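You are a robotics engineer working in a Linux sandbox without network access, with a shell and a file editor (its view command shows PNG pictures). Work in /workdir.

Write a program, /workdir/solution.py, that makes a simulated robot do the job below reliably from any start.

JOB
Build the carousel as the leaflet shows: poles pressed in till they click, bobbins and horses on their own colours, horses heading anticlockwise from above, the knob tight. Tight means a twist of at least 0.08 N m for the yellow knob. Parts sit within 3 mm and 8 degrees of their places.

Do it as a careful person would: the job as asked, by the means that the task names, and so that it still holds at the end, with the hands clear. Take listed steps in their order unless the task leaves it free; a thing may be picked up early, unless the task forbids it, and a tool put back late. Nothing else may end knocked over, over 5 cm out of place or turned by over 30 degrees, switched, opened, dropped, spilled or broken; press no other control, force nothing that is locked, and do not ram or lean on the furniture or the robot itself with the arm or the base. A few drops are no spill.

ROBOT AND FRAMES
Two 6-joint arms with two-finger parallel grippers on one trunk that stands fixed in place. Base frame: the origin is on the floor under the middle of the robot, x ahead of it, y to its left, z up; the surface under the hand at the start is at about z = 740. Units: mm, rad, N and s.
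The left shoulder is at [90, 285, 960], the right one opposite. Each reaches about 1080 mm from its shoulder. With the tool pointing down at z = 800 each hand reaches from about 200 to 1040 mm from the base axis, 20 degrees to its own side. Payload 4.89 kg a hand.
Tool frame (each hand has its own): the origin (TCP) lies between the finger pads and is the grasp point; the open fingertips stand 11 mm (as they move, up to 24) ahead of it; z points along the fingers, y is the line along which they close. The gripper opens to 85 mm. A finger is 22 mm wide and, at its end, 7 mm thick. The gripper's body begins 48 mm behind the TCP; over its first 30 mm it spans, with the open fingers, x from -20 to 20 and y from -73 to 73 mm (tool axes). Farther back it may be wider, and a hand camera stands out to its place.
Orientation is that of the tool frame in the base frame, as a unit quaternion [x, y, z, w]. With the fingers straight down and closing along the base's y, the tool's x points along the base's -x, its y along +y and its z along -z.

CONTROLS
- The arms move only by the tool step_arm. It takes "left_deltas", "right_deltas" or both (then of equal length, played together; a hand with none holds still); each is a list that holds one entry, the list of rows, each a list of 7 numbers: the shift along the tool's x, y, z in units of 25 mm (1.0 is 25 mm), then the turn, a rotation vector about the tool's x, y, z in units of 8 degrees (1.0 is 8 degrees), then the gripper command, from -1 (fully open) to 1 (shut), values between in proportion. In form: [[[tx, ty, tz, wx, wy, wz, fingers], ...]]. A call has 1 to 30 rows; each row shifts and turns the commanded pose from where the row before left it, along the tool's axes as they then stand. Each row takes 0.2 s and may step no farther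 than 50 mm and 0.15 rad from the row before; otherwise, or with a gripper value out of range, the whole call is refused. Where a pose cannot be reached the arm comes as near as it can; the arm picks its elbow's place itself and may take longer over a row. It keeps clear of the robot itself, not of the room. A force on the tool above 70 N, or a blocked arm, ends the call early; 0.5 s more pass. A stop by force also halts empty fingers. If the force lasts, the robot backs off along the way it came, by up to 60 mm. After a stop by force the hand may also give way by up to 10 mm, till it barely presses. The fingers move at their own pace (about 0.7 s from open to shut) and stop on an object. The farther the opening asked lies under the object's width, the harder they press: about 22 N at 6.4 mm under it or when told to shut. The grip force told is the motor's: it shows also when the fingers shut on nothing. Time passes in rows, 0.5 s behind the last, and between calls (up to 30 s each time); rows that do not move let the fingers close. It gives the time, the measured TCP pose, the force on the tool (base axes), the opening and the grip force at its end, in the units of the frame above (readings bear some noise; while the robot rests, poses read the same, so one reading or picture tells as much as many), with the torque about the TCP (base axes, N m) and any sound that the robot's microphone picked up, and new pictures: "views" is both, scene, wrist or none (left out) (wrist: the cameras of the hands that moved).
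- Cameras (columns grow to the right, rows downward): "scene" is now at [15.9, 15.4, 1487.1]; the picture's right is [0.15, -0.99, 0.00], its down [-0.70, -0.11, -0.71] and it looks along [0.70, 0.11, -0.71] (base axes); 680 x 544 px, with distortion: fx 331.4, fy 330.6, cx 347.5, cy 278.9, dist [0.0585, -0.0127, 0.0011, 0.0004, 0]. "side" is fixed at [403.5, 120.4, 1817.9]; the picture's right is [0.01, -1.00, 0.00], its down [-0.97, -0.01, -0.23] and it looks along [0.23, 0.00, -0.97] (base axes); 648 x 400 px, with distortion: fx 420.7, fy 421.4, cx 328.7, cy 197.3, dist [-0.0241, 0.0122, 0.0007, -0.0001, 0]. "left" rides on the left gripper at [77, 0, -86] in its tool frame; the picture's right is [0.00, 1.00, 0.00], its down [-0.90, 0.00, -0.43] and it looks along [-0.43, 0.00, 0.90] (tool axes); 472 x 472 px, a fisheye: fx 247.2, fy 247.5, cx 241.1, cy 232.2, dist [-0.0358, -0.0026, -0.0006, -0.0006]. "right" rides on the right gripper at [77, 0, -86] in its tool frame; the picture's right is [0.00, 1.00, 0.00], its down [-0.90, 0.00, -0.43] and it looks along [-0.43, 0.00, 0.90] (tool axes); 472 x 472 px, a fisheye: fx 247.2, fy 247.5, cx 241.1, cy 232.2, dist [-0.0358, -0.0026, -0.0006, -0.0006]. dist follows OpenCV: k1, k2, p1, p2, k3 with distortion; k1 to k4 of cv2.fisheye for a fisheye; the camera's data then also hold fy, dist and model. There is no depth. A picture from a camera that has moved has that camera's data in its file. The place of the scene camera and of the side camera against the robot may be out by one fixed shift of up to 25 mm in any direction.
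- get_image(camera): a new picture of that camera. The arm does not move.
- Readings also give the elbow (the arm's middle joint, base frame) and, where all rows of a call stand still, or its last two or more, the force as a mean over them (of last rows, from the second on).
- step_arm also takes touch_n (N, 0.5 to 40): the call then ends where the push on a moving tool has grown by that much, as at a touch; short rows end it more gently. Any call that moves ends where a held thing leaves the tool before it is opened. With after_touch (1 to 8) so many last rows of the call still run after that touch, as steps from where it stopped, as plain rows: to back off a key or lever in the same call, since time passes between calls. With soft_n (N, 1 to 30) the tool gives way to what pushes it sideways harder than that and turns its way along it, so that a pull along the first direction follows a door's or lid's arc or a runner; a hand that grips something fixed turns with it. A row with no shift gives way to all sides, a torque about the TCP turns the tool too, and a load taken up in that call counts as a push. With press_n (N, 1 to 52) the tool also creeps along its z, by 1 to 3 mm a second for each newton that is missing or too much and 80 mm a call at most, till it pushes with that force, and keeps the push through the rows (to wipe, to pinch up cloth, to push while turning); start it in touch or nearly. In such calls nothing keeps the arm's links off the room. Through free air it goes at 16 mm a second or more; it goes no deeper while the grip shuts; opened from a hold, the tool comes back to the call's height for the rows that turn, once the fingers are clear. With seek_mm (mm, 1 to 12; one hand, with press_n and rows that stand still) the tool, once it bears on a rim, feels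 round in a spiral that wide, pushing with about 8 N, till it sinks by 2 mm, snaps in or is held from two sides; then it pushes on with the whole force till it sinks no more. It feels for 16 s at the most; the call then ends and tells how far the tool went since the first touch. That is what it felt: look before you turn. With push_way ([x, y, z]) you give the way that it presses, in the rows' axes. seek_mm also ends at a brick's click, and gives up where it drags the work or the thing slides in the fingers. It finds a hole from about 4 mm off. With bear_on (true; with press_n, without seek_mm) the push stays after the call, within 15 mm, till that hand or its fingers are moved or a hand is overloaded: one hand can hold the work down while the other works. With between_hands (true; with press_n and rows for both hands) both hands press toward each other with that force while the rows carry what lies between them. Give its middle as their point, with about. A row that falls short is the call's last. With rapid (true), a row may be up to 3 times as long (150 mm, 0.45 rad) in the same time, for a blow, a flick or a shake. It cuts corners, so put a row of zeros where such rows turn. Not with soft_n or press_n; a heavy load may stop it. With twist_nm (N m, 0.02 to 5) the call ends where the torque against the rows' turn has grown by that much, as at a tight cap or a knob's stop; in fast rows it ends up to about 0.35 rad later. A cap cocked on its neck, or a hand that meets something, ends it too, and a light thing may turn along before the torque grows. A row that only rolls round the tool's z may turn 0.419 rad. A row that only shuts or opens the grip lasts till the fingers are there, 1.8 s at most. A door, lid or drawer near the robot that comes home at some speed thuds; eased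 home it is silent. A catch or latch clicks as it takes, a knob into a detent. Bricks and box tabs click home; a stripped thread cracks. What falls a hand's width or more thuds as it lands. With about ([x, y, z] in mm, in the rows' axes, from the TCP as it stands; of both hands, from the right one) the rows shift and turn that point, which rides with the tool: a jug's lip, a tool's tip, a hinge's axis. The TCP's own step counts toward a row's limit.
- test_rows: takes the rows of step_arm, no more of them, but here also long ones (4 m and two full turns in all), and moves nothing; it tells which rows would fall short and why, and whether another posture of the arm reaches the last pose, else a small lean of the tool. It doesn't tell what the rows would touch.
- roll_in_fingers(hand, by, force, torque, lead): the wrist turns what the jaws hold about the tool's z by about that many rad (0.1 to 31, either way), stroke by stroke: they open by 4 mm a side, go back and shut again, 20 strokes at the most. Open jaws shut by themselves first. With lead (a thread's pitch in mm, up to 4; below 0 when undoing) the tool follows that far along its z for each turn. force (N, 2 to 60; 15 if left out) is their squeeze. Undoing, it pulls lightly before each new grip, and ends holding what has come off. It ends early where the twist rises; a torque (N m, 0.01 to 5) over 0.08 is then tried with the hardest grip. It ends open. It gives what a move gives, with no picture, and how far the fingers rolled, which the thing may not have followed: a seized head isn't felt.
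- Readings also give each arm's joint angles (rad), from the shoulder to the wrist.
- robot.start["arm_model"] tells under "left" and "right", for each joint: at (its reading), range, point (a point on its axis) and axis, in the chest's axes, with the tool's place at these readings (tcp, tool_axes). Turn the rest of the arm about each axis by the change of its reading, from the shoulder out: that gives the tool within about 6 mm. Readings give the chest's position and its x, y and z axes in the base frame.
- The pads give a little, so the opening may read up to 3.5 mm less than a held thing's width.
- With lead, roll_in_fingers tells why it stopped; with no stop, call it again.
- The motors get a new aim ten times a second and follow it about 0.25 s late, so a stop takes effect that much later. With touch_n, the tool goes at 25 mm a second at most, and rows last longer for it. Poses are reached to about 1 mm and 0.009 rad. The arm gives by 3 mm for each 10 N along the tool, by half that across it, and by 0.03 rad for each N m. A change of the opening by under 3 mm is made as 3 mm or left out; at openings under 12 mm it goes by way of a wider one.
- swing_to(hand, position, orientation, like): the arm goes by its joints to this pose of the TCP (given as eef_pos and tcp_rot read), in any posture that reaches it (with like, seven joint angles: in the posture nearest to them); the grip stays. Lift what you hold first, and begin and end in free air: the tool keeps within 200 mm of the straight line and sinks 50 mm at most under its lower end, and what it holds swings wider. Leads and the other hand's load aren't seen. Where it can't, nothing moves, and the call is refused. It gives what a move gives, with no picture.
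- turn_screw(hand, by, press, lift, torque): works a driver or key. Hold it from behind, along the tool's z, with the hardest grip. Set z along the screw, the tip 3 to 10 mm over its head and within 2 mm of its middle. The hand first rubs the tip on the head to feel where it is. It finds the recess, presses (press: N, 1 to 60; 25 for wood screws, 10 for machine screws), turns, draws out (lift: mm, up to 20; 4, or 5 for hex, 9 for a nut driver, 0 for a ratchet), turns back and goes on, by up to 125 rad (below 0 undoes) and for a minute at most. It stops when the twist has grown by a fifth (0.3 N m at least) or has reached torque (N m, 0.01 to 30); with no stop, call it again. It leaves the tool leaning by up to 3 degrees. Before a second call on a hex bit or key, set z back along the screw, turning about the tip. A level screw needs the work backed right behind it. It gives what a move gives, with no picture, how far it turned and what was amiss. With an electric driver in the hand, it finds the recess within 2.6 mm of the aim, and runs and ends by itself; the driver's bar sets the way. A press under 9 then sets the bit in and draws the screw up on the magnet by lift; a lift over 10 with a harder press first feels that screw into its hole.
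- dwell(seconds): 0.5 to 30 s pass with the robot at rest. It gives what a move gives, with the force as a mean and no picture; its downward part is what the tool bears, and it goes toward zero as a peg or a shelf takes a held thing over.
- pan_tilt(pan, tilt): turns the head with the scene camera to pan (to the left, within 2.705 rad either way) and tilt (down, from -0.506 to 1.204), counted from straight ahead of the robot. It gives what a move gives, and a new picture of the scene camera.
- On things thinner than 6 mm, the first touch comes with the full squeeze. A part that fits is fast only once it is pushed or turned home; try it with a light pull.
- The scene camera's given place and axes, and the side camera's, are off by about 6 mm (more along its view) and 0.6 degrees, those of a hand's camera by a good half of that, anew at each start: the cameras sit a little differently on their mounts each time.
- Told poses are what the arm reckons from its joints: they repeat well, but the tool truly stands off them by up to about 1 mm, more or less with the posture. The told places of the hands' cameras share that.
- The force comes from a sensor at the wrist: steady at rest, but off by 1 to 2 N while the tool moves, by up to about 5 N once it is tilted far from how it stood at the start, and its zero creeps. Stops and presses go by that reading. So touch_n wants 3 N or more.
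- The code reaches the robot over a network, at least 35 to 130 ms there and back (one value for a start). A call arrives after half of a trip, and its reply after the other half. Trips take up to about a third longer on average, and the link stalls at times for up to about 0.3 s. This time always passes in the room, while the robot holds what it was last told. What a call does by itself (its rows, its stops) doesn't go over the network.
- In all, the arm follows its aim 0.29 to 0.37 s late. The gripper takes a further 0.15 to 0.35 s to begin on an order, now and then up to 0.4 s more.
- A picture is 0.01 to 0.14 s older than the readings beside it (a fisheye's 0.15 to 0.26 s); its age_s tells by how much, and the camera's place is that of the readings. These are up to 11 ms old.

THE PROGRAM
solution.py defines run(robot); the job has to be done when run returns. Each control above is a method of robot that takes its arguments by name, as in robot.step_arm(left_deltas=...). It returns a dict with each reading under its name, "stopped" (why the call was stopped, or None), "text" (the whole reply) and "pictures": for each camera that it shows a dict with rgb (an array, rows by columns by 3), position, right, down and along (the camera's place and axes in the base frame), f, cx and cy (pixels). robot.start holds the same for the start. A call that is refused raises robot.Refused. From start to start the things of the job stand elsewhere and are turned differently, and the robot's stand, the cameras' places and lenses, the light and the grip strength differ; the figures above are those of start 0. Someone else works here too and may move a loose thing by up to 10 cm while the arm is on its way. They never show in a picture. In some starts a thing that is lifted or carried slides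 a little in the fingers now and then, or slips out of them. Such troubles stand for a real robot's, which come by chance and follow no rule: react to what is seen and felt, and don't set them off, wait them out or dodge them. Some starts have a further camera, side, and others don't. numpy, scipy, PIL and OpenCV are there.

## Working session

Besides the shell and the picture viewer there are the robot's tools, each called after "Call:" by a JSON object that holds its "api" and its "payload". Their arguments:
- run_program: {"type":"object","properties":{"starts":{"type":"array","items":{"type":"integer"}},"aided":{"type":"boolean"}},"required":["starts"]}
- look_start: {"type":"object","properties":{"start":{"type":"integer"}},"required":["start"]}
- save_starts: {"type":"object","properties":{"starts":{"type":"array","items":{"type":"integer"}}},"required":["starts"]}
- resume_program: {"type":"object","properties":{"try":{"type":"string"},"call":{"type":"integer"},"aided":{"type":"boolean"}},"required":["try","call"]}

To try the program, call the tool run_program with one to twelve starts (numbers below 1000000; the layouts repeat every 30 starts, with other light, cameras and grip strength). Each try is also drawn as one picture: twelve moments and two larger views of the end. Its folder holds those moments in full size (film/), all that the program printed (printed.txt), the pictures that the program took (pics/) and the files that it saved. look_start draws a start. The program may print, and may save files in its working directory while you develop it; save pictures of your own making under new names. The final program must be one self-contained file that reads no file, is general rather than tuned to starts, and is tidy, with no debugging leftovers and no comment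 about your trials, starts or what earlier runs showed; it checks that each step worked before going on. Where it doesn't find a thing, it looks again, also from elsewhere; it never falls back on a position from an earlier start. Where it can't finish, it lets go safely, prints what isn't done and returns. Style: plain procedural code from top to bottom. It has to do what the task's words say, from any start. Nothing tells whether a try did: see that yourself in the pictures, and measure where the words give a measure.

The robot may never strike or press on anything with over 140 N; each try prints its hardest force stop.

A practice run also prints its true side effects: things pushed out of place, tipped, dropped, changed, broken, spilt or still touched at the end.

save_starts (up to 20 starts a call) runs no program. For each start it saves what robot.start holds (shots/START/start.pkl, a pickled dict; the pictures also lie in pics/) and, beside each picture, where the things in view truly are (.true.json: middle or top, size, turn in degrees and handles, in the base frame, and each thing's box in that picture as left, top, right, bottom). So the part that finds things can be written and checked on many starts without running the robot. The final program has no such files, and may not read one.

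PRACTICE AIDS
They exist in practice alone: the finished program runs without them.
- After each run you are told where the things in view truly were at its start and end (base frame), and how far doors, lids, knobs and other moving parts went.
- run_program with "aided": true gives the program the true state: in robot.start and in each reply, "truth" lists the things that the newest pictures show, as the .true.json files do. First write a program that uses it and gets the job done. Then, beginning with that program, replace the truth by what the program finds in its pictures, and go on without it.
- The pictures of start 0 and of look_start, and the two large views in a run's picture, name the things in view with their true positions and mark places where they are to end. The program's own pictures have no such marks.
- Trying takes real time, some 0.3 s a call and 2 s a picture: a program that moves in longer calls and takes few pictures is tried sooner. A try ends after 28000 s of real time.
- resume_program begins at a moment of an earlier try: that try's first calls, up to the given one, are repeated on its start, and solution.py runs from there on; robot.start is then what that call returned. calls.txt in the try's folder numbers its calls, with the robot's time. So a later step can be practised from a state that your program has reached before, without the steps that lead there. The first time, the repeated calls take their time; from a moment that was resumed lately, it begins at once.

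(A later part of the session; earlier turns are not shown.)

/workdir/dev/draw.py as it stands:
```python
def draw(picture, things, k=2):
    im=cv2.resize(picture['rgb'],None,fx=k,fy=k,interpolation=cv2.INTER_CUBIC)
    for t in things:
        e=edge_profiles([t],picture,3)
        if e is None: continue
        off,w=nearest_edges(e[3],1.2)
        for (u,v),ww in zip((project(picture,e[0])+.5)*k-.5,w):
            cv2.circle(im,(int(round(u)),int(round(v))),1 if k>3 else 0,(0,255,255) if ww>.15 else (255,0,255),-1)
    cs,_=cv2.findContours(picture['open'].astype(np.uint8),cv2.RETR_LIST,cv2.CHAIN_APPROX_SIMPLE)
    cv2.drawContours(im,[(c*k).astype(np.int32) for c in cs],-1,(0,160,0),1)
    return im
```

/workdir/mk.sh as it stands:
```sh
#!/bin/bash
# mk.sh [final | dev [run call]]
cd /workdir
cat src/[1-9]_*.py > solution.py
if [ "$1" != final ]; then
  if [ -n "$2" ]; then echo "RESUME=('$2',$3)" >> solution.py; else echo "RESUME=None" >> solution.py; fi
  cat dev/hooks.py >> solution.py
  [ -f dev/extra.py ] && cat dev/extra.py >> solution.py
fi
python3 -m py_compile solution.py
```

```bash
cd /workdir && cat src/3_motion.py
```

```text
# ---------------------------------------------------------------- reach and clearance

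def pointing(angle, tilt=0):
    """The tool pointing down, turned about the vertical, and tilted so that its camera sinks."""
    return turn(0, 0, angle) @ turn(0, 180 - tilt, 0)


def posture(hand, tool):
    """The arm's links and wrist roll for a tool pose, elbow up; None where that is out of reach."""
    side, axis = SIDE[hand], tool[:3, 2]
    base = np.array([60.0, 420.0 * side, 960.0])
    wrist = tool[:3, 3] - 242 * axis
    x, y = (wrist - base)[:2]
    if np.hypot(x, y) < 230 or side * tool[1, 3] < -380:
        return None
    swing = np.arctan2(y, x) + side * np.arcsin(134 / np.hypot(x, y))
    ahead, left = np.array([np.cos(swing), np.sin(swing), 0]), np.array([-np.sin(swing), np.cos(swing), 0])
    if abs(axis @ left) > 0.9 or abs(swing) > 1.6:
        return None
    link = np.cross(axis, left)
    link /= norm(link)
    bend = wrist - 100 * link
    out, up = (bend - base) @ ahead, bend[2] - base[2]
    stretch = np.hypot(out, up)
    if not 200 < stretch < 816:
        return None
    elbow_angle = np.arccos((stretch ** 2 - 425 ** 2 - 392 ** 2) / (2 * 425 * 392))
    shoulder = np.arctan2(out, up) - np.arctan2(392 * np.sin(elbow_angle), 425 + 392 * np.cos(elbow_angle))
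    roll = np.degrees(np.arctan2(link @ tool[:3, 1], -link @ tool[:3, 0]))
    elbow = base + 425 * (np.sin(shoulder) * ahead + [0, 0, np.cos(shoulder)])
    return {"roll": roll, "stretch": stretch, "spare": min(174 - abs(roll), 812 - stretch),
            "links": [(wrist + 45 * axis, wrist - 30 * axis), (wrist, bend - 30 * link),
                      (bend, bend + 157 * side * left), (bend + 127 * side * left, elbow)]}


def obstacles(things):
    return np.vstack([apply(thing["pose"], thing["shape"]["cloud"]) for thing in things] + [np.zeros((0, 3))])


def distance_to(solids, points, limit):
    """The least distance from points to solids, or the limit if that is less."""
    for piece in solids:
        near = points[((points - piece["centre"]) ** 2).sum(1) < (piece["radius"] + max(limit, 0)) ** 2]
        if len(near):
            limit = min(limit, outside(piece, near).min())
    return limit


def clearance(hand, tool, opening, cloud, load=None, limit=15.0):
    """The room between arm, hand and load on one side and the table and a cloud of points on the other.
    load is a thing's shape and the tool's pose in its frame. The ends of the arm's reach count as walls."""
    arm = posture(hand, tool)
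    if arm is None:
        return -99.0
    limit = min(limit, arm["spare"], min(b[2] for _, b in arm["links"]) - 60 - TABLE)
    model = hand_shape(round(opening))
    bodies = [(model["solids"] + model["camera"], tool)]
    if load:
        bodies.append((load[0]["solids"], tool @ inv(load[1])))
    for solids, pose in bodies:
        corners = apply(pose, np.vstack([piece["corners"] for piece in solids]))
        low, high = corners.min(0), corners.max(0)
        near = cloud[cloud[:, 2] > low[2] - 15]
        near = near[((near > low - 15) & (near < high + 15)).all(1)]
        limit = distance_to(solids, apply(inv(pose), near), min(limit, low[2] - TABLE))
    for a, b in arm["links"]:
        near = cloud[cloud[:, 2] > min(a[2], b[2]) - 70] - a
        if len(near):
            along = np.clip(near @ (b - a) / ((b - a) @ (b - a)), 0, 1)
            limit = min(limit, norm(near - along[:, None] * (b - a), axis=1).min() - 55)
    return limit


def between(hand, start, goal, stride, degrees=8):
    """Poses on the straight way to a goal, rolling the way that the wrist's range allows."""
    axis = np.cross(start[:3, 2], goal[:3, 2])
    tilt = axis / (norm(axis) + 1e-12) * np.degrees(np.arctan2(norm(axis), start[:3, 2] @ goal[:3, 2]))
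    roll = heading(inv(turn(*tilt) @ start) @ goal)
    first, last = posture(hand, start), posture(hand, goal)
    if first and last:
        roll += 360 * round((last["roll"] - first["roll"] - roll) / 360)
    way = goal[:3, 3] - start[:3, 3]
    count = int(np.ceil(max(norm(way) / stride, np.hypot(roll, norm(tilt)) / degrees, 1)))
    attitude = shift(*-start[:3, 3]) @ start
    return [shift(*start[:3, 3] + way * s) @ turn(*tilt * s) @ attitude @ turn(0, 0, roll * s)
            for s in np.arange(1, count + 1) / count]


def route(hand, goal):
    """The poses of a free way to a goal, or None. An empty hand goes over everything if it can; a load
    is carried as low as the things on the way allow."""
    start, opening, load = tool_pose(hand), reading(hand, "width"), load_of(hand)
    cloud = obstacles(standing())
    ends = [(max(clearance(hand, end, opening, cloud, load), -20), end) for end in (start, goal)]
    if ends[1][0] < 0:
        return None

    def free(pose):
        wanted = min(13, *(room - 1.5 + 0.25 * apart(pose, end) for room, end in ends))
        return clearance(hand, pose, opening, cloud, load) > wanted

    def lowest(pose, height):
        while height < 1200 and not free(raised(pose, height - pose[2, 3])):
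            height += 15
        return height

    stride = 18 if load or apart(start, goal) < 150 else 30
    straight = between(hand, start, goal, stride)
    midway = straight[len(straight) // 2 - 1]
    detours = [shift(*offset) @ midway for radius in (120, 240) for offset in -circle(radius, 0, count=8)]
    for via, cruise in itertools.product([None] + detours, (TABLE + AXLE_TOP + 45, 0) if stride > 18 else (0,)):
        track = [start] + (straight if via is None else between(hand, start, via, stride) + between(hand, via, goal, stride))
        floors = [min(cruise, *(end[2, 3] + 2 * apart(pose, end) for _, end in ends)) for pose in track]
        needed = [lowest(pose, max(floor, min(start[2, 3], goal[2, 3]))) for pose, floor in zip(track[1:-1], floors[1:])]
        needed = np.array([start[2, 3]] + needed + [goal[2, 3]])
        heights = np.minimum(np.maximum.accumulate(needed), np.maximum.accumulate(needed[::-1])[::-1])
        steps_apart = np.maximum(abs(np.subtract.outer(range(len(track)), range(len(track)))) - 1, 0)
        way = [start]
        for pose, height in zip(track + [goal], np.r_[(heights - 32 * steps_apart).max(1), goal[2, 3]]):
            way += between(hand, way[-1], raised(pose, height - pose[2, 3]), stride + 15, 8.3)
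        if all(map(free, way[2:])):
            return way[1:]
    return None


# ---------------------------------------------------------------- moving and looking

def reading(hand, name):
    return STATE["readings"][f"{hand}_{name}"]


def tool_pose(hand):
    pose = shift(*reading(hand, "eef_pos"))
    pose[:3, :3] = Rotation.from_quat(reading(hand, "tcp_rot")).as_matrix()
    return pose


def held_by(hand):
    return next((thing for thing in THINGS if thing["state"] == "held" and thing["hand"] == hand), None)


def load_of(hand):
    thing = held_by(hand)
    return thing and (thing["shape"], thing["hold"])


def command(control, **arguments):
    """Runs one of the robot's controls and keeps the readings and the held things' poses up to date."""
    robot = STATE["robot"]
    try:
        STATE["readings"] = getattr(robot, control)(**arguments)
    except robot.Refused as refusal:
        raise Setback(f"the robot refused a move: {refusal}") from refusal
    for thing in filter(None, map(held_by, SIDE)):
        thing["pose"] = tool_pose(thing["hand"]) @ inv(thing["hold"])
    return STATE["readings"]


def check_grip(hand):
    thing = held_by(hand)
    if thing and reading(hand, "width") < thing["width"] - 4:
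        thing["state"] = "unseen"
        raise Setback(f"the {thing['name']} slipped out of the fingers")


def play(hand, poses, **options):
    """Takes the tool through poses, one to a row. Returns why it was stopped, or None."""
    fingers = float(np.clip(1 - STATE["opening"][hand] / 42.5, -1, 1))
    steps = [inv(a) @ b for a, b in zip([tool_pose(hand)] + poses, poses)]
    rows = [[*map(float, step[:3, 3] / 25), *map(float, turn_vector(step) / 8), fingers] for step in steps]
    for first in range(0, len(rows), 30):
        stopped = command("step_arm", **{f"{hand}_deltas": [rows[first:first + 30]]}, **options)["stopped"]
        if stopped and held_by(hand):
            feel(hand)
        check_grip(hand)
        if stopped:
            return stopped
    return None


def move(hand, poses):
    """Goes through free air."""
    stopped = play(hand, poses)
    if stopped:
        raise Setback(f"the {hand} arm was stopped: {stopped}")
    if norm((tool_pose(hand) - poses[-1])[:3, 3]) > 15:
        raise Setback(f"the {hand} arm fell short of its aim")


def travel(hand, goal):
    way = route(hand, goal)
    if way is None:
        raise Setback(f"the {hand} arm has no free way")
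    move(hand, way)


def rise(hand, height, stride=12):
    move(hand, between(hand, tool_pose(hand), raised(tool_pose(hand), height), stride))


def settle(hand, goal, point=(0, 0, 0), within=0.45):
    """Corrects the last millimetre, till a point given in the tool frame stands where the goal has it."""
    for attempt in range(4):
        now = tool_pose(hand)
        error = apply(goal, point) - apply(now, point)
        skewed = attempt < 2 and norm(turn_vector(inv(now) @ goal)) > 0.45
        if not skewed and norm(error * [1, 1, 0.4]) < within:
            return
        aim = goal if skewed else shift(*error) @ now
        play(hand, between(hand, now, aim, 5, 2) + [aim])


def lower(hand, depth, stride, touch=5.0):
    """Goes straight down and stops at a touch. Returns whether it got there without one."""
    now = tool_pose(hand)
    return not play(hand, between(hand, now, raised(now, -depth), stride, 8), touch_n=touch)


def set_fingers(hand, opening):
    if opening != STATE["opening"][hand]:
        STATE["opening"][hand] = opening
        play(hand, [tool_pose(hand)] * 2)


def feel(hand):
    """The force on the tool once it is at rest."""
    command("dwell", seconds=0.5)
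    check_grip(hand)
    return np.array(reading(hand, "ft_force"))


def take_picture(hand):
    feel(hand)
    blockers = [{"shape": hand_shape(round(reading(hand, "width"))), "pose": tool_pose(hand)}]
    if held_by(hand):
        blockers.append(dict(held_by(hand)))
    return prepare(hand, STATE["robot"].get_image(camera=hand)["pictures"][hand], blockers)


def park(hand):
    goal = shift(380, 680 * SIDE[hand], 1080) @ pointing(0)
    if norm((tool_pose(hand) - goal)[:3, 3]) > 20:
        travel(hand, goal)


def take_over(hand):
    """Clears the table for one arm by parking the other."""
    park(next(other for other in SIDE if other != hand))
```

```bash
cd /workdir && sed -n 1,330p src/4_skills.py
```

```text
# ---------------------------------------------------------------- keeping track of the table

def landmarks():
    """The things that show by their colour where they, and what moves with them, are."""
    return [t for t in standing() if t["colour"] != "white" and company(t)[0] is t]


def found_at(thing, pose, pictures):
    group = company(thing)
    if thing["kind"] == "rack" and pose[:2, 0] @ thing["pose"][:2, 0] < 0:
        pose = pose @ turn(0, 0, 180)
    carry_along(group, pose)
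    for member in group:
        if member["state"] == "unseen":
            member["state"] = "loose"
    if thing["kind"] == "turntable":
        read_sockets(pictures)


def look(hand):
    """Takes a picture with a hand's camera and makes sure that the things in it are where they were."""
    picture, moved = take_picture(hand), []
    for thing in landmarks():
        pixels = silhouette(picture, thing, (thing["colour"],))
        views = colour_views(thing, [picture]) if len(pixels) > 200 else None
        if views and views[0][2].flat[pixels].sum() > max(200, 0.4 * len(pixels)):
            before, match = middle(thing), overlap(thing, thing["pose"], views)
            score, pose = search(thing, [picture], attitudes(thing)[0]) if match < 0.6 else (0, None)
            if score > max(0.55, match + 0.2) and lean(thing["pose"]) < 5:
                if norm(apply(pose, thing["shape"]["middle"]) - before) > 10:
                    found_at(thing, pose, [picture])
                    moved.append(thing["name"])
            elif match < 0.12 and thing["state"] == "loose":
                thing["state"] = "unseen"
                moved.append(thing["name"])
    if moved:
        raise Setback("not where it was: " + ", ".join(moved))
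    return picture


def go_and_look(hand, tool, target, aside=0):
    """Looks at a target from near a tool pose: from straight above it, or so far aside, where that is possible."""
    cloud, load, opening = obstacles(standing()), load_of(hand), reading(hand, "width")
    over = shift(*(target + aside * tool[:3, 0] - apply(tool, CAMERA)) * [1, 1, 0]) @ tool
    offsets = itertools.product(range(-150, 151, 30), range(-150, 151, 30), range(0, 241, 30))
    for offset in sorted(offsets, key=lambda o: norm(o) + 0.4 * apart(shift(*o) @ over, tool)):
        view = shift(*offset) @ over
        blockers = [{"shape": hand_shape(round(opening)), "pose": view}]
        blockers += [{"shape": load[0], "pose": view @ inv(load[1])}] if load else []
        if (clearance(hand, view, opening, cloud, load) >= 14
                and not hidden(np.array([target]), apply(view, CAMERA), blockers, 6)[0]):
            travel(hand, view)
            return look(hand)
    raise Setback(f"the {hand} hand finds no place to look from")


def look_round(hand, target, height):
    """Pictures of a target from three sides, with the tool at least so high above it."""
    take_over(hand)
    if held_by(hand):
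        return [go_and_look(hand, tool_pose(hand), target, aside) for aside in (0, -70)]
    set_fingers(hand, 85)
    ahead = np.degrees(np.arctan2(target[1] - 300 * SIDE[hand], target[0]))
    return [go_and_look(hand, shift(*target) @ raised(pointing(ahead + angle), height), target, 45)
            for angle in (-120, 0, 120)]


def overview(forward):
    """Pictures of the whole table from above everything that stands on it."""
    for hand in SIDE:
        park(hand)
    pictures = [prepare("scene", command("pan_tilt", pan=0.0, tilt=0.8)["pictures"]["scene"], [])]
    for hand, side in SIDE.items():
        take_over(hand)
        set_fingers(hand, 85)
        for x, y, angle in ((680, 450, -80), (500, 320, 0), (740, 300, 0), (640, 60, 70)):
            attitude = pointing(angle * side)
            travel(hand, shift(*[x + forward, y * side, 1140] - apply(attitude, CAMERA)) @ attitude)
            pictures.append(take_picture(hand))
    return pictures


def survey():
    """Finds the things on the table and how the hands' cameras sit on their mounts."""
    pictures = STATE["overview"] = overview(0)
    find_table(pictures)
    for thing in THINGS:
        if thing["state"] == "unseen" and company(thing)[0] is thing:
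            score, pose = search(thing, pictures, attitudes(thing)[0])
            if score > 0.36:
                found_at(thing, pose, pictures)
    for hand in SIDE:
        calibrate(hand, [p for p in pictures if p["camera"] == hand], landmarks())


def calibrate_closely(hand):
    """Refines a camera's mount with near views of a horse from three sides."""
    tall = obstacles(standing())
    tall = tall[tall[:, 2] > TABLE + 70]
    home = np.array([600, 150 * SIDE[hand], TABLE])
    spots = [middle(thing) for thing in landmarks() if thing["kind"] in ("horse", "bobbin", "turntable", "canopy")]
    spot = max(spots, key=lambda s: min(norm((tall - s)[:, :2], axis=1).min(initial=150), 150) - 0.3 * norm(s - home))
    pictures = look_round(hand, spot, 85) + [p for p in STATE["overview"] if p["camera"] == hand]
    calibrate(hand, pictures, [thing for thing in landmarks() if lean(thing["pose"]) < 5])


def recognise(thing, pictures):
    """The best overlap and its pose for a thing that may stand, lie, or have slid into its seat."""
    options = [search(thing, pictures, ways) for ways in attitudes(thing)]
    if "hold" in thing:
        seat = seat_of(thing)[0]
        options.append((overlap(thing, seat, colour_views(thing, pictures)) + 0.05, seat))
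    return max(options, key=lambda option: option[0])


def find_again(thing):
    """Looks for a thing where it last was, then all over the table, and measures how it rests."""
    loaded = next(filter(held_by, SIDE), None)

    def look_at(spot, height):
        return look_round(loaded or ("left" if spot[1] > 0 else "right"), np.r_[spot[:2], TABLE + 15], height)

    for forward in [None] * (thing["pose"][0, 3] > 0) + [-70, 25] * (not loaded):
        score, pose = recognise(thing, look_at(middle(thing), 220) if forward is None else overview(forward))
        if score > 0.25:
            thing["pose"], before = pose, thing["pose"]
            pictures = look_at(middle(thing), 90 if thing["kind"] in SMALL else 260)
            thing["pose"] = before
            score, pose = recognise(thing, pictures)
            if score > 0.5:
                if "hold" in thing and np.array_equal(pose, seat_of(thing)[0]):
                    thing.update(state="mounted", pose=pose)
                found_at(thing, pose, pictures)
                fit(company(thing), pictures, [1.5, 1.5, 2, 2, 2, 3])
                return
    raise Setback(f"the {thing['name']} is nowhere to be seen")


def locate(thing, pictures):
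    """Measures anew where a loose thing is."""
    group, before = company(thing), thing["pose"]
    lead = group[0]
    if lead["colour"] != "white" and len(pictures) == 1:
        pose = slide_to_best(lead, lead["pose"], colour_views(lead, pictures), (8, 4, 2))[1]
        carry_along(group, shift(*apply(pose, lead["shape"]["middle"]) - middle(lead)) @ lead["pose"])
    if fit(group, pictures, [2, 2, 0.3, 0, 0, 3]) < 0.5:
        lead["state"] = "unseen"
        raise Setback(f"the {lead['name']} does not stand as it did")
    if "slot" in thing:
        fit([thing], pictures, [0.5, 0.5, 0, 0.4, 0.4, 0], thing["pose"])
    if apart(before, thing["pose"]) > 8:
        raise Setback(f"the {thing['name']} is not quite where it was")


def check_hold(thing, picture):
    """Measures how a part lies in the fingers: as it did, if the picture allows that, or else slid."""
    tool, before = tool_pose(thing["hand"]), thing["pose"]
    options = []
    for spread, doubt in (([0.4, 0.4, 0.4, 0.2, 0.5, 0.4], 0), ([2.5, 0.4, 3, 0.2, 4, 0.4], 0.2)):
        thing["pose"] = before
        options.append((fit([thing], [picture], spread, tool @ shift(0, 0, 12)) - doubt, thing["pose"]))
    thing["pose"] = max(options, key=lambda option: option[0])[1]
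    thing["hold"] = inv(thing["pose"]) @ tool
    picture["blockers"][1] = dict(thing)


def measure_carousel(pictures):
    parts = carousel()
    turning = len(parts) > 1
    carry_along(parts, raised(parts[0]["pose"], TABLE - the("foot")["pose"][2, 3]))
    if fit(parts, pictures, [2, 2, 0.7, 0, 0, 4 * turning], parts[0]["pose"]) < 0.5:
        score, pose = search(parts[0], pictures[-1:], attitudes(parts[0])[0])
        if score > 0.4:
            found_at(parts[0], pose, pictures[-1:])
        raise Setback("the carousel does not stand as it did")


# ---------------------------------------------------------------- choosing grips and placings

def seat_of(thing):
    """The pose in which a part belongs, and the height over it at which it meets its shaft or hole."""
    kind = thing["kind"]
    if kind in SEAT:
        return raised(upright(the("foot")["pose"]), SEAT[kind]), AXLE_TOP - SEAT[kind]
    turntable = the("turntable")
    index = thing["socket"] if kind == "pole" else turntable["sockets"].index(thing["colour"])
    socket = upright(turntable["pose"]) @ socket_place(index) @ turn(0, 0, 90)
    if kind == "pole":
        return raised(socket, POLE_SEAT), SOCKET_TOP - POLE_SEAT
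    rests_on = SOCKET_TOP + BOBBIN_HEIGHT[thing["colour"]] * (kind == "horse")
    return raised(socket, rests_on - mouth(thing)[2]), POLE_SEAT + POLE_LENGTH - rests_on


def mouth(thing):
    """The point of a part that meets its shaft or hole first."""
    return np.array([0, 0, BELLY if thing["kind"] == "horse" else 0])


def hover_height(thing):
    return seat_of(thing)[1] + mouth(thing)[2] + 10


def hold_on(thing, angle, tilt):
    """The width gripped, and the tool's pose in the frame of the thing."""
    top = thing["shape"]["corners"][:, 2].max()
    if lean(thing["pose"]) < 45:
        width, height, depth = {"turntable": (38, 31.5, 12), "column": (36, 98, 12), "pole": (12, 110, 16),
                                "bobbin": (22, top - 3.5, 10), "horse": (20, 30, 10), "canopy": (34, 48, 12),
                                "knob": (30, 12, 8)}[thing["kind"]]
    else:
        width, height, radius = {"column": (36, 60, 18), "pole": (12, 100, 6), "bobbin": (22, top - 7, 11),
                                 "horse": (58, 20, 10), "knob": (30, 14, 15)}[thing["kind"]]
        depth = min(8, (radius - 2 - 11 * np.cos(np.radians(tilt))) / np.sin(np.radians(abs(tilt))),
                    (height - 3 - 11 * np.sin(np.radians(abs(tilt)))) / np.cos(np.radians(tilt)))
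    return width, shift(0, 0, height) @ pointing(angle, tilt) @ shift(0, 0, depth - fingertip(width))


def grip_families(thing):
    """(pose, tilt, angles): the grips of one family differ only by the part's symmetry."""
    kind, pose = thing["kind"], thing["pose"]
    if lean(pose) >= 45:
        poses = [pose] + [pose @ shift(*2 * thing["shape"]["middle"]) @ turn(180, 0, 0)] * (kind not in ("horse", "knob"))
        return [(way, tilt, [np.degrees(np.arctan2(way[2, 1], way[2, 0])) + 180 * (tilt > 0)])
                for way in poses for tilt in ((-55, -65, 55) if kind == "horse" else (45, -45, -60, -70))]
    if kind == "horse":
        return [(pose, tilt, [angle]) for tilt in (0, 15, -15, 28, -28) for angle in (0, 180)]
    tilts = {"turntable": (41, -53), "pole": (0, 20, -20)}.get(kind, (0, 20, 40))
    return [(pose, tilt, range(0, 360, 15)) for tilt in tilts]


def best_grip(thing, hand, pose, tilt, angles):
    """The best of a family of grips that the hand can reach and has room for, or None."""
    cloud = obstacles(standing([thing]))
    if thing["kind"] == "turntable":
        cloud = np.vstack([cloud] + [apply(pose, s["corners"]) for s in thing["shape"]["solids"][2:]])
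    beside = cloud[cloud[:, 2] > floor_at(middle(thing), thing) + 1] + [0, 0, 15]
    options = []
    for angle in angles:
        width, hold = hold_on(thing, angle, tilt)
        tool = pose @ hold
        arm = posture(hand, raised(tool, 60))
        if arm and arm["spare"] > 14 and clearance(hand, tool, width, cloud) > 1:
            for gap in (20, 9):
                room = min(clearance(hand, raised(tool, h), width + gap, beside) for h in (15, 35, 55, 80, 120))
                if room > gap / 5:
                    merit = room + gap / 2 - 10 - abs(arm["roll"]) / 60 - max(0, arm["stretch"] - 740) / 10
                    options.append({"merit": merit - abs(tilt) / 4, "hand": hand, "pose": pose, "hold": hold,
                                    "width": width, "gap": gap})
                    break
    return max(options, key=lambda option: option["merit"], default=None)


def choose_placing(thing, hand, hold, width):
    """The best (merit, turn on the seat, height left to slide) for putting a part on from a hold, or None."""
    kind = thing["kind"]
    if kind == "knob" and lean(hold) < 175 or kind == "horse" and width > 30:
        return None
    (seat, entry), hover = seat_of(thing), hover_height(thing)
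    cloud = obstacles(standing([thing]))
    wanted = -160 if kind == "knob" else (posture(hand, thing["pose"] @ hold) or {"roll": 0})["roll"]
    options = []
    for angle in [0] if kind == "horse" else range(0, 360, 20):
        tool = seat @ turn(0, 0, angle) @ hold
        arm = posture(hand, raised(tool, hover + 10))
        if arm is None or arm["spare"] < (8 if thing["state"] == "held" else 14):
            continue
        least = 1.5 if thing["state"] == "held" else 3
        left = next((h for h in ([-8] if kind == "pole" else range(0, int(max(1, min(entry - 30, 46))), 3))
                     if clearance(hand, raised(tool, h), width + 8, cloud) > least + 2), None)
        if left is not None:
            rooms = [clearance(hand, raised(tool, h), width + 8, cloud) for h in np.linspace(left + 6, hover, 8)]
            if min(rooms) > least:
                merit = min(*rooms, 10) + 0.5 * rooms[-1] - 0.3 * max(left, 0) - max(0, arm["stretch"] - 760) / 10
                options.append((merit - abs(arm["roll"] - wanted) / 60, angle, max(left, 0)))
    return max(options, default=None)


def choose_grip(thing, to_mount):
    """The best grip on a part; with to_mount, the best from which it can also be put on. None if there is none."""
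    best = None
    for family, hand in itertools.product(grip_families(thing), SIDE):
        grip = best_grip(thing, hand, *family)
        if grip and to_mount and (best is None or grip["merit"] + 17.5 > best["merit"]):
            placing = choose_placing(thing, hand, grip["hold"], grip["width"])
            grip = placing and dict(grip, merit=grip["merit"] + placing[0])
        elif to_mount:
            continue
        if grip and (best is None or grip["merit"] > best["merit"]):
            best = grip
    return best


# ---------------------------------------------------------------- taking a part and setting it down

def pick(thing, grip):
    """Looks at a part from above and again from close by, grips it and lifts it."""
    hand, hold, width = grip["hand"], grip["hold"], grip["width"]
    thing["pose"] = grip["pose"]
    take_over(hand)
    set_fingers(hand, width + grip["gap"])
    pictures = [go_and_look(hand, raised(thing["pose"] @ hold, 60), middle(thing))]
    locate(thing, pictures)
    travel(hand, raised(thing["pose"] @ hold, 32))
    locate(thing, pictures + [look(hand)])
    tool = thing["pose"] @ hold
    settle(hand, raised(tool, 25), (0, 0, 12), 1.0)
    try:
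        if not lower(hand, tool_pose(hand)[2, 3] - tool[2, 3], 4, 5) and tool_pose(hand)[2, 3] > tool[2, 3] + 2:
            raise Setback(f"the fingers met something on the way to the {thing['name']}")
        settle(hand, tool, (0, 0, 12), 0.7)
        set_fingers(hand, max(width - 14, 1))
        feel(hand)
        if not -0.15 * width - 1 < reading(hand, "width") - width < 3:
            raise Setback(f"the fingers did not close on the {thing['name']}")
    except Setback:
        set_fingers(hand, width + grip["gap"])
        rise(hand, 40)
        raise
    off = inv(tool) @ tool_pose(hand)
    hold = hold @ twist([off[0, 3], 0, off[2, 3], 0, turn_vector(off)[1], 0])
    thing.update(state="held", hand=hand, hold=hold, width=reading(hand, "width"))
    thing.pop("slot", None)
    rise(hand, 38 if thing["kind"] == "pole" else 25, 5)


def release(thing, state, pose, height):
    """Opens the fingers, notes where the part should now be, and withdraws upwards."""
    thing.update(state=state, pose=pose)
```

```bash
cd /workdir && sed -n 331,800p src/4_skills.py; cat dev/hooks.py; cat lg.sh
```

```text
    set_fingers(thing["hand"], thing["width"] + 9)
    rise(thing["hand"], height)


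def free_spots(thing):
    """Spots on the table with room for a part, those first that are near it and within both arms' reach."""
    others = obstacles(standing([thing]))[:, :2]
    size = norm(thing["shape"]["corners"][:, :2], axis=1).max()
    inside = cv2.distanceTransform(np.pad(STATE["table"], 1), cv2.DIST_L2, 3)[1:-1, 1:-1] * 4 > size + 40
    options = []
    for spot in table_grid(0)[::7, ::7][inside[::7, ::7]]:
        room = min(norm(others - spot[:2], axis=1).min(), apart(the("foot")["pose"], shift(*spot)) - 125) - size
        stretch = max(norm(spot[:2] - [60, 420 * side]) for side in SIDE.values())
        if room > 12:
            options.append((min(room, 50) - max(0, stretch - 820) - apart(thing["pose"], shift(*spot)) / 15, *spot))
    return [np.array(option[1:]) for option in sorted(options, reverse=True)]


def choose_spot(thing):
    """An upright pose on the table that the hand can give its part; if possible, one from which it can be put on."""
    hand, cloud, poses = thing["hand"], obstacles(standing()), []
    for spot in free_spots(thing)[:150]:
        ways = [shift(*spot) @ turn(0, 0, angle) for angle in range(0, 360, 30)]
        ways = [way for way in ways if all(
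            clearance(hand, raised(way @ thing["hold"], height), thing["width"] + 9, cloud + [0, 0, 15]) > 10
            for height in (15, 40, 70))]
        ways.sort(key=lambda way: norm(turn_vector(inv(thing["pose"]) @ way)))
        for way in ways[:12 if thing["kind"] == "horse" else 1]:
            if choose_grip(dict(thing, state="loose", pose=way), True):
                return way
            poses.append(way)
        if len(poses) > 15:
            break
    if not poses:
        raise Setback(f"there is no room to set the {thing['name']} down")
    return poses[0]


def set_down(thing):
    """Stands a held part on a free spot of the table."""
    hand, pose = thing["hand"], choose_spot(thing)
    travel(hand, raised(pose @ thing["hold"], 25))
    check_hold(thing, look(hand))
    settle(hand, raised(pose @ thing["hold"], 10), within=1.5)
    lower(hand, 16, 0.8, 3.5)
    release(thing, "loose", pose, 45)


def shift_aside(thing):
    grip = choose_grip(thing, False)
    if grip is None:
        raise Setback(f"neither hand can take the {thing['name']}")
    pick(thing, grip)
    set_down(thing)


# ---------------------------------------------------------------- putting a part on

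def aim(thing, angle, height, offset=(0, 0)):
    """The tool pose that holds a part at a height over its seat, and the part's mouth in the tool frame."""
    pose = shift(*offset, height) @ seat_of(thing)[0] @ turn(0, 0, angle)
    return pose @ thing["hold"], apply(inv(thing["hold"]), mouth(thing))


def entrance(thing):
    """The top of the shaft or hole that takes a part."""
    seat, entry = seat_of(thing)
    return apply(raised(seat, entry), mouth(thing))


def height_left(thing):
    return thing["pose"][2, 3] - seat_of(thing)[0][2, 3]


def take_bearings(thing, pictures):
    """Measures a held part and, as exactly as possible, the place where it goes on."""
    check_hold(thing, pictures[-1])
    measure_carousel(pictures)
    fit(carousel(), pictures, [0.6, 0.6, 0.4, 0, 0, 0], focus=entrance(thing))


def feel_down(thing, angle, height):
    """Lowers a part to a height over its seat. Where it catches, it is shifted the way that it is pushed,
    or else to the next spot of a spiral. Returns whether it got there."""
    hand, entry = thing["hand"], seat_of(thing)[1]
    settle(hand, *aim(thing, angle, entry + 3))
    hanging, offset = feel(hand), np.zeros(2)
    for attempt in range(1, 13):
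        slowly = height_left(thing) - max(entry - 20, height)
        through = slowly < 1 or lower(hand, slowly, 0.8, 4)
        if through and height_left(thing) > height + 1.5:
            lower(hand, height_left(thing) - height, 5, 8)
        if height_left(thing) < height + 2:
            return True
        entered = height_left(thing) < entry - 5
        play(hand, [raised(tool_pose(hand), -1.2)])
        push = (feel(hand) - hanging)[:2]
        rise(hand, 4, 2)
        spiral = np.array([np.cos(2.4 * attempt), np.sin(2.4 * attempt)]) * np.sqrt(attempt)
        offset = offset + 0.8 * push / norm(push) if norm(push) > 1.2 else spiral * (0.5 if entered else 1.2)
        settle(hand, *aim(thing, angle, height_left(thing), offset))
    return False


def heard_click():
    return any(line.startswith("heard") and ("snap" in line or "click" in line)
               for line in STATE["readings"]["text"].splitlines())


def press(hand, depth):
    """Pushes down against the arm's spring and eases off again. Returns whether something clicked."""
    lower(hand, depth, 0.6, 30)
    clicked = heard_click()
    force = feel(hand)[2]
    clicked |= heard_click()
    rise(hand, max(0.25 * force, 1), 2)
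    return clicked or heard_click()


def start_thread(hand):
    """Turns the knob as far as the wrist goes, pressing lightly, and tries with a pull whether it holds."""
    tool, hanging = tool_pose(hand), feel(hand)[2]
    angles = np.arange(8, 160 - posture(hand, tool)["roll"], 11)
    play(hand, [tool @ turn(*tool[2, :3] * -angle) for angle in angles], press_n=4, twist_nm=KNOB_TWIST)
    height = tool_pose(hand)[2, 3]
    rise(hand, 4 + 0.3 * max(0, feel(hand)[2] - hanging), 0.7)
    if feel(hand)[2] > hanging - 3 or tool_pose(hand)[2, 3] > height + 2:
        return False
    play(hand, [raised(tool_pose(hand), -2.5)])
    return True


def mount(thing):
    """Carries a held part to its shaft or hole, lowers it and lets go."""
    hand, kind = thing["hand"], thing["kind"]
    placing = choose_placing(thing, hand, thing["hold"], thing["width"])
    if placing:
        pictures = [go_and_look(hand, aim(thing, placing[1], hover_height(thing) + 10)[0], entrance(thing))]
        take_bearings(thing, pictures)
        placing = choose_placing(thing, hand, thing["hold"], thing["width"])
    if not placing:
        set_down(thing)
        raise Setback(f"the {thing['name']} needs another grip")
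    _, angle, left = placing
    travel(hand, aim(thing, angle, hover_height(thing))[0])
    take_bearings(thing, pictures + [look(hand)])
    height = 9 if kind == "knob" else max(left, 5)
    arrived = feel_down(thing, angle, height) or height_left(thing) < seat_of(thing)[1] - 50
    if not arrived or kind == "knob" and not start_thread(hand):
        rise(hand, hover_height(thing) - height_left(thing), 4)
        if kind != "pole":
            set_down(thing)
        raise Setback(f"the {thing['name']} did not go on")
    if kind == "pole":
        lower(hand, 10, 0.8, 3.5)
        thing["fast"] = press(hand, 9)
    elif kind != "knob" and not left:
        lower(hand, 7, 0.8, 3.5)
    if kind == "knob":
        thing["state"] = "mounted"
        tighten(thing)
    else:
        release(thing, "mounted", seat_of(thing)[0] @ turn(0, 0, angle), hover_height(thing) - height_left(thing) + 15)


# ---------------------------------------------------------------- making a part fast and checking it

def tighten(knob):
    """Screws the knob down with the hand that is around it, till it resists with the twist wanted."""
    hand, stopped = knob["hand"], None
    for _ in range(6):
        stopped = stopped or command("roll_in_fingers", hand=hand, by=31, force=20, torque=KNOB_TWIST,
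                                     lead=THREAD_PITCH)["stopped"]
    knob["fast"] = "torque asked for" in (stopped or "")
    release(knob, "mounted", seat_of(knob)[0], 45)


def reach_for(thing, opening, height):
    """Brings an empty hand over a mounted part, ready to come down on it from this height."""
    grip = choose_grip(thing, False)
    if grip is None:
        raise Setback(f"neither hand can get at the {thing['name']}")
    hand = grip["hand"]
    take_over(hand)
    travel(hand, raised(seat_of(thing)[0] @ grip["hold"], max(height, hover_height(thing))))
    set_fingers(hand, opening)
    measure_carousel([look(hand)])
    return hand, grip["hold"]


def inspect(thing):
    """Measures a mounted part. Returns by how many degrees it is turned from its place."""
    hand, seat = thing["hand"], seat_of(thing)[0]
    picture = look(hand)
    measure_carousel([picture])
    assumed = thing["pose"]
    share = fit([thing], [picture], [0.5, 0.5, 2, 0.3, 0.3, 5 * (thing["kind"] == "horse")], assumed)
    measured, thing["pose"] = thing["pose"], assumed
    if share < 0.4 or abs(measured[2, 3] - seat[2, 3]) > 6:
        thing["state"] = "unseen"
        raise Setback(f"the {thing['name']} is not in its place")
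    return wrap(heading(measured) - heading(assumed))


def install(thing):
    """Brings a part, from whatever state it is in, into its place."""
    if thing["state"] == "loose":
        grip = choose_grip(thing, True)
        if grip is None:
            shift_aside(thing)
            grip = choose_grip(thing, True)
        if grip is None:
            raise Setback(f"neither hand can put the {thing['name']} on")
        pick(thing, grip)
    if thing["state"] == "held":
        mount(thing)
    inspect(thing)
    thing["done"] = True


# ---------------------------------------------------------------- the job

def persist(step, *arguments):
    """Runs a step; after a setback it looks for what went missing and runs the step again."""
    for tries_left in reversed(range(8)):
        try:
            for thing in THINGS:
                if thing["state"] == "unseen" and company(thing)[0] is thing:
                    find_again(thing)
            return step(*arguments)
        except Setback as setback:
            if not tries_left:
                raise
            print(f"Trying again: {setback}.")


def run(robot):
    STATE.update(robot=robot, readings=robot.start, tint={}, opening={hand: 85 for hand in SIDE},
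                 mount={camera: np.eye(4) for camera in ("scene", *SIDE)})
    list_things()
    survey()
    for hand in reversed(SIDE):
        persist(calibrate_closely, hand)
    build()


def build():
    for kind in ORDER:
        for thing in [t for t in THINGS if t["kind"] == kind and "done" not in t]:
            persist(install, thing)
    for hand in SIDE:
        persist(park, hand)


# ======== development hooks (not part of the final program)
import builtins, pickle, time, os, sys, traceback
np.set_printoptions(precision=1, suppress=True, linewidth=200)
DEV = dict(n=0, truth={}, t0=time.time())
def log(*a):
    with open('log.txt', 'a') as f: builtins.print(*a, file=f)
def _truth(r):
    T = r.get('truth')
    if T:
        T = T['things'] if isinstance(T, dict) else T
        DEV['truth'] = T
def terr(t):
    c = [x for x in DEV['truth'] if t['name'] in x['name']]
    if not c: return ''
    x = min(c, key=lambda x: norm(middle(t) - x['centre']))
    if t['kind'] == 'pole' and norm(middle(t) - x['centre']) > 25: return ''
    return 'TRUE-err %s tilt %s' % (middle(t) - x['centre'], x['tilt']) + (' yaw %.1f' % wrap(heading(t['pose']) - x['yaw']) if t['kind'] == 'horse' else '')
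class Spy:
    def __init__(s, r): s.r = r; s.Refused = r.Refused; s.start = r.start
    def __getattr__(s, name):
        def f(**k):
            r = getattr(s.r, name)(**k); DEV['n'] += 1
            if name == 'get_image':
                _truth(r); return r
            if name == 'dwell' and 'sound' not in r['text']: return r
            h = k.get('hand') or ('left' if 'left_deltas' in k else 'right')
            who = [x.name for x in traceback.extract_stack() if x.name not in ('f', 'g', 'command', 'play')][-2:]
            o = {a: b for a, b in k.items() if 'deltas' not in a}
            extra = [l for l in r['text'].split('\n') if not l.startswith(('time_s', 'left_', 'right_', 'chest', 'head pan', 'truth')) and 'joints allow' not in l]
            extra = [l.replace(': the force on the tool changed by as much as was asked', ' TOUCH').replace("; the commanded pose now lies on the row's line, as far along as the tool got", '') for l in extra]
            log('#%d t%.0f' % (DEV['n'], r['time_s']), '/'.join(who), h[0], len(k.get(h + '_deltas', [[]])[0]), o or '', np.array(r[h + '_eef_pos']), 'F', np.array(r[h + '_ft_force']), 'Mz %.3f' % r[h + '_moment'][2], 'w', r[h + '_width'], 'g', r[h + '_finger_force'], ' | '.join(extra)[:400])
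            return r
        return f
def wrapfn(name, after=None, before=None):
    orig = globals()[name]
    def g(*a, **k):
        b = before(*a, **k) if before else None
        t = time.time(); r = orig(*a, **k); DEV['dt'] = time.time() - t
        if after: after(r, b, *a, **k)
        return r
    globals()[name] = g
def _fit_after(r, b, things, pictures, spread, frame=None, **k):
    t = things[0]; d = t['pose'] @ inv(b)
    log('   fit' + ('F' if 'focus' in k else ''), t['name'], t['state'], len(things), 'pics', [p.get('id') for p in pictures], 'share %.2f' % r, 'moved', middle(t) - apply(b, t['shape']['middle']), turn_vector(d), 'at', t['pose'][:3, 3], 'lean %.1f' % lean(t['pose']), terr(t))
wrapfn('fit', _fit_after, lambda things, *a, **k: things[0]['pose'].copy())
def light(t): return {k: (v.copy() if isinstance(v, np.ndarray) else v) for k, v in t.items() if k != 'shape'}
def _prep_after(r, b, camera, raw, blockers):
    r['id'] = DEV['n']; os.makedirs('snap', exist_ok=True)
    pickle.dump(dict(camera=camera, raw=raw, readings={k: v for k, v in STATE['readings'].items() if k != 'pictures'}, things=[light(t) for t in THINGS], truth=DEV['truth'],
                     state={k: v for k, v in STATE.items() if k not in ('robot', 'readings', 'overview')}), open('snap/%d.pkl' % DEV['n'], 'wb'))
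wrapfn('prepare', _prep_after)
wrapfn('search', lambda r, b, t, *a, **k: log('   search', t['name'], '%.2f' % r[0], r[1][:3, 3], 'lean %.0f' % lean(r[1]), terr(dict(t, pose=r[1])), 'dt %.1f' % DEV['dt']))
wrapfn('calibrate', lambda r, b, c, *a: log('   calib', c, STATE['mount'][c][:3, 3], turn_vector(STATE['mount'][c]) * 10, 'dt %.1f' % DEV['dt']))
wrapfn('choose_grip', lambda r, b, t, *a, **k: log('   grip', t['name'], a, r and (r['hand'], 'tilt %.0f' % (180 - lean(r['hold'])), 'gap', r['gap'], 'merit %.1f' % r['merit'], 'roll %.0f' % posture(r['hand'], r['pose'] @ r['hold'])['roll']), 'dt %.1f' % DEV['dt']))
wrapfn('route', lambda r, b, *a: DEV['dt'] > 1.5 and log('   route', r and len(r), 'dt %.1f' % DEV['dt']))
def _install_before(t):
    log('=====', t['name'], 'call', DEV['n'], 'real %.0f' % (time.time() - DEV['t0']))
    pickle.dump(dict(things=[light(t) for t in THINGS], state={k: v for k, v in STATE.items() if k not in ('robot', 'readings', 'overview')}), open('snap/state%d.pkl' % DEV['n'], 'wb'))
wrapfn('install', None, _install_before)
_print = print
def print(*a): log('PRINT', *a)
def restore(d):
    list_things()
    for t, l in zip(THINGS, d['things']):
        t.update(l)
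        if 'sockets' in t: t['shape'] = turntable_shape(t['sockets'])
    STATE.update(d['state'])
_run = run
def run(robot):
    spy = Spy(robot)
    try:
        if RESUME:
            restore(pickle.load(open('/workdir/runs/%s/snap/state%d.pkl' % RESUME, 'rb'))); DEV['n'] = RESUME[1]
            os.makedirs('snap', exist_ok=True)
            STATE.update(robot=spy); command('dwell', seconds=0.5); build()
        else:
            _run(spy)
    except Exception:
        log('CRASH', traceback.format_exc()); _print('CRASH', traceback.format_exc()[-150:])
    finally:
        log('END real %.0f cpu %.0f' % (time.time() - DEV['t0'], time.process_time()))
#!/bin/bash
# lg.sh run from to
sed -n "$2,$3p" /workdir/runs/$1*/log.txt | sed -e 's/\(left\|right\) joints allow[^]]*\]//' -e 's/: the force on the tool changed.*got/ TOUCH/' | grep -v "travel/move" | cut -c1-${W:-260}
```

```bash
cd /workdir && ./mk.sh dev && python3 -m pyflakes solution.py 2>&1 | head; ls runs | tail -8; cat off.py; git status --short | head
```

```text
python3.13: No module named pyflakes
012_start3
013_start3
014_start1
014_start11
014_start19
014_start2
014_start6
014_start9
"""offline helpers: load(run,n) restores the program's state at a picture"""
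import pickle,glob,sys
src=''.join(open(f).read() for f in sorted(glob.glob('/workdir/src/[1-9]_*.py')))
exec(src); exec(open('/workdir/dev/draw.py').read())
np.set_printoptions(precision=2,suppress=True,linewidth=200)
list_things()
BASE=[dict(t) for t in THINGS]
_tt={}
def rundir(run): return glob.glob('/workdir/runs/%s*'%run)[0]
def load(run,n,keep=False):
    d=pickle.load(open(rundir(run)+'/snap/%d.pkl'%n,'rb'))
    if not keep:
        for t,b,l in zip(THINGS,BASE,d['things']):
            t.clear(); t.update(b); t.update(l)
            if 'sockets' in t:
                k=tuple(t['sockets'])
                if k not in _tt: _tt[k]=turntable_shape(k)
                t['shape']=_tt[k]
        STATE.update(d['state'])
    STATE['readings']=d['readings']
    h=d['camera']; bl=[]
    if h in SIDE:
        bl=[{"shape": hand_shape(round(reading(h, "width"))), "pose": tool_pose(h)}]
        if held_by(h): bl.append(dict(held_by(h)))
    p=prepare(h,d['raw'],bl); p['truth']=d['truth']; p['id']=n
    return p
def zoom(p,things,centre,half=60,k=5,raw=False):
    u,v=project(p,np.array(centre,float)).astype(int)
    im=cv2.resize(p['rgb'],None,fx=k,fy=k,interpolation=cv2.INTER_CUBIC) if raw else draw(p,things,k)
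    im=cv2.copyMakeBorder(im,half*k,half*k,half*k,half*k,cv2.BORDER_CONSTANT)
    u=np.clip(u,0,p['rgb'].shape[1]);v=np.clip(v,0,p['rgb'].shape[0])
    return im[v*k:(v+2*half)*k,u*k:(u+2*half)*k]
def show(ims,cols,name='/workdir/v.png'):
    ims=ims+[np.zeros_like(ims[0])]*(-len(ims)%cols)
    cv2.imwrite(name,np.vstack([np.hstack(ims[i:i+cols]) for i in range(0,len(ims),cols)])[...,::-1])bash: git: command not found
```

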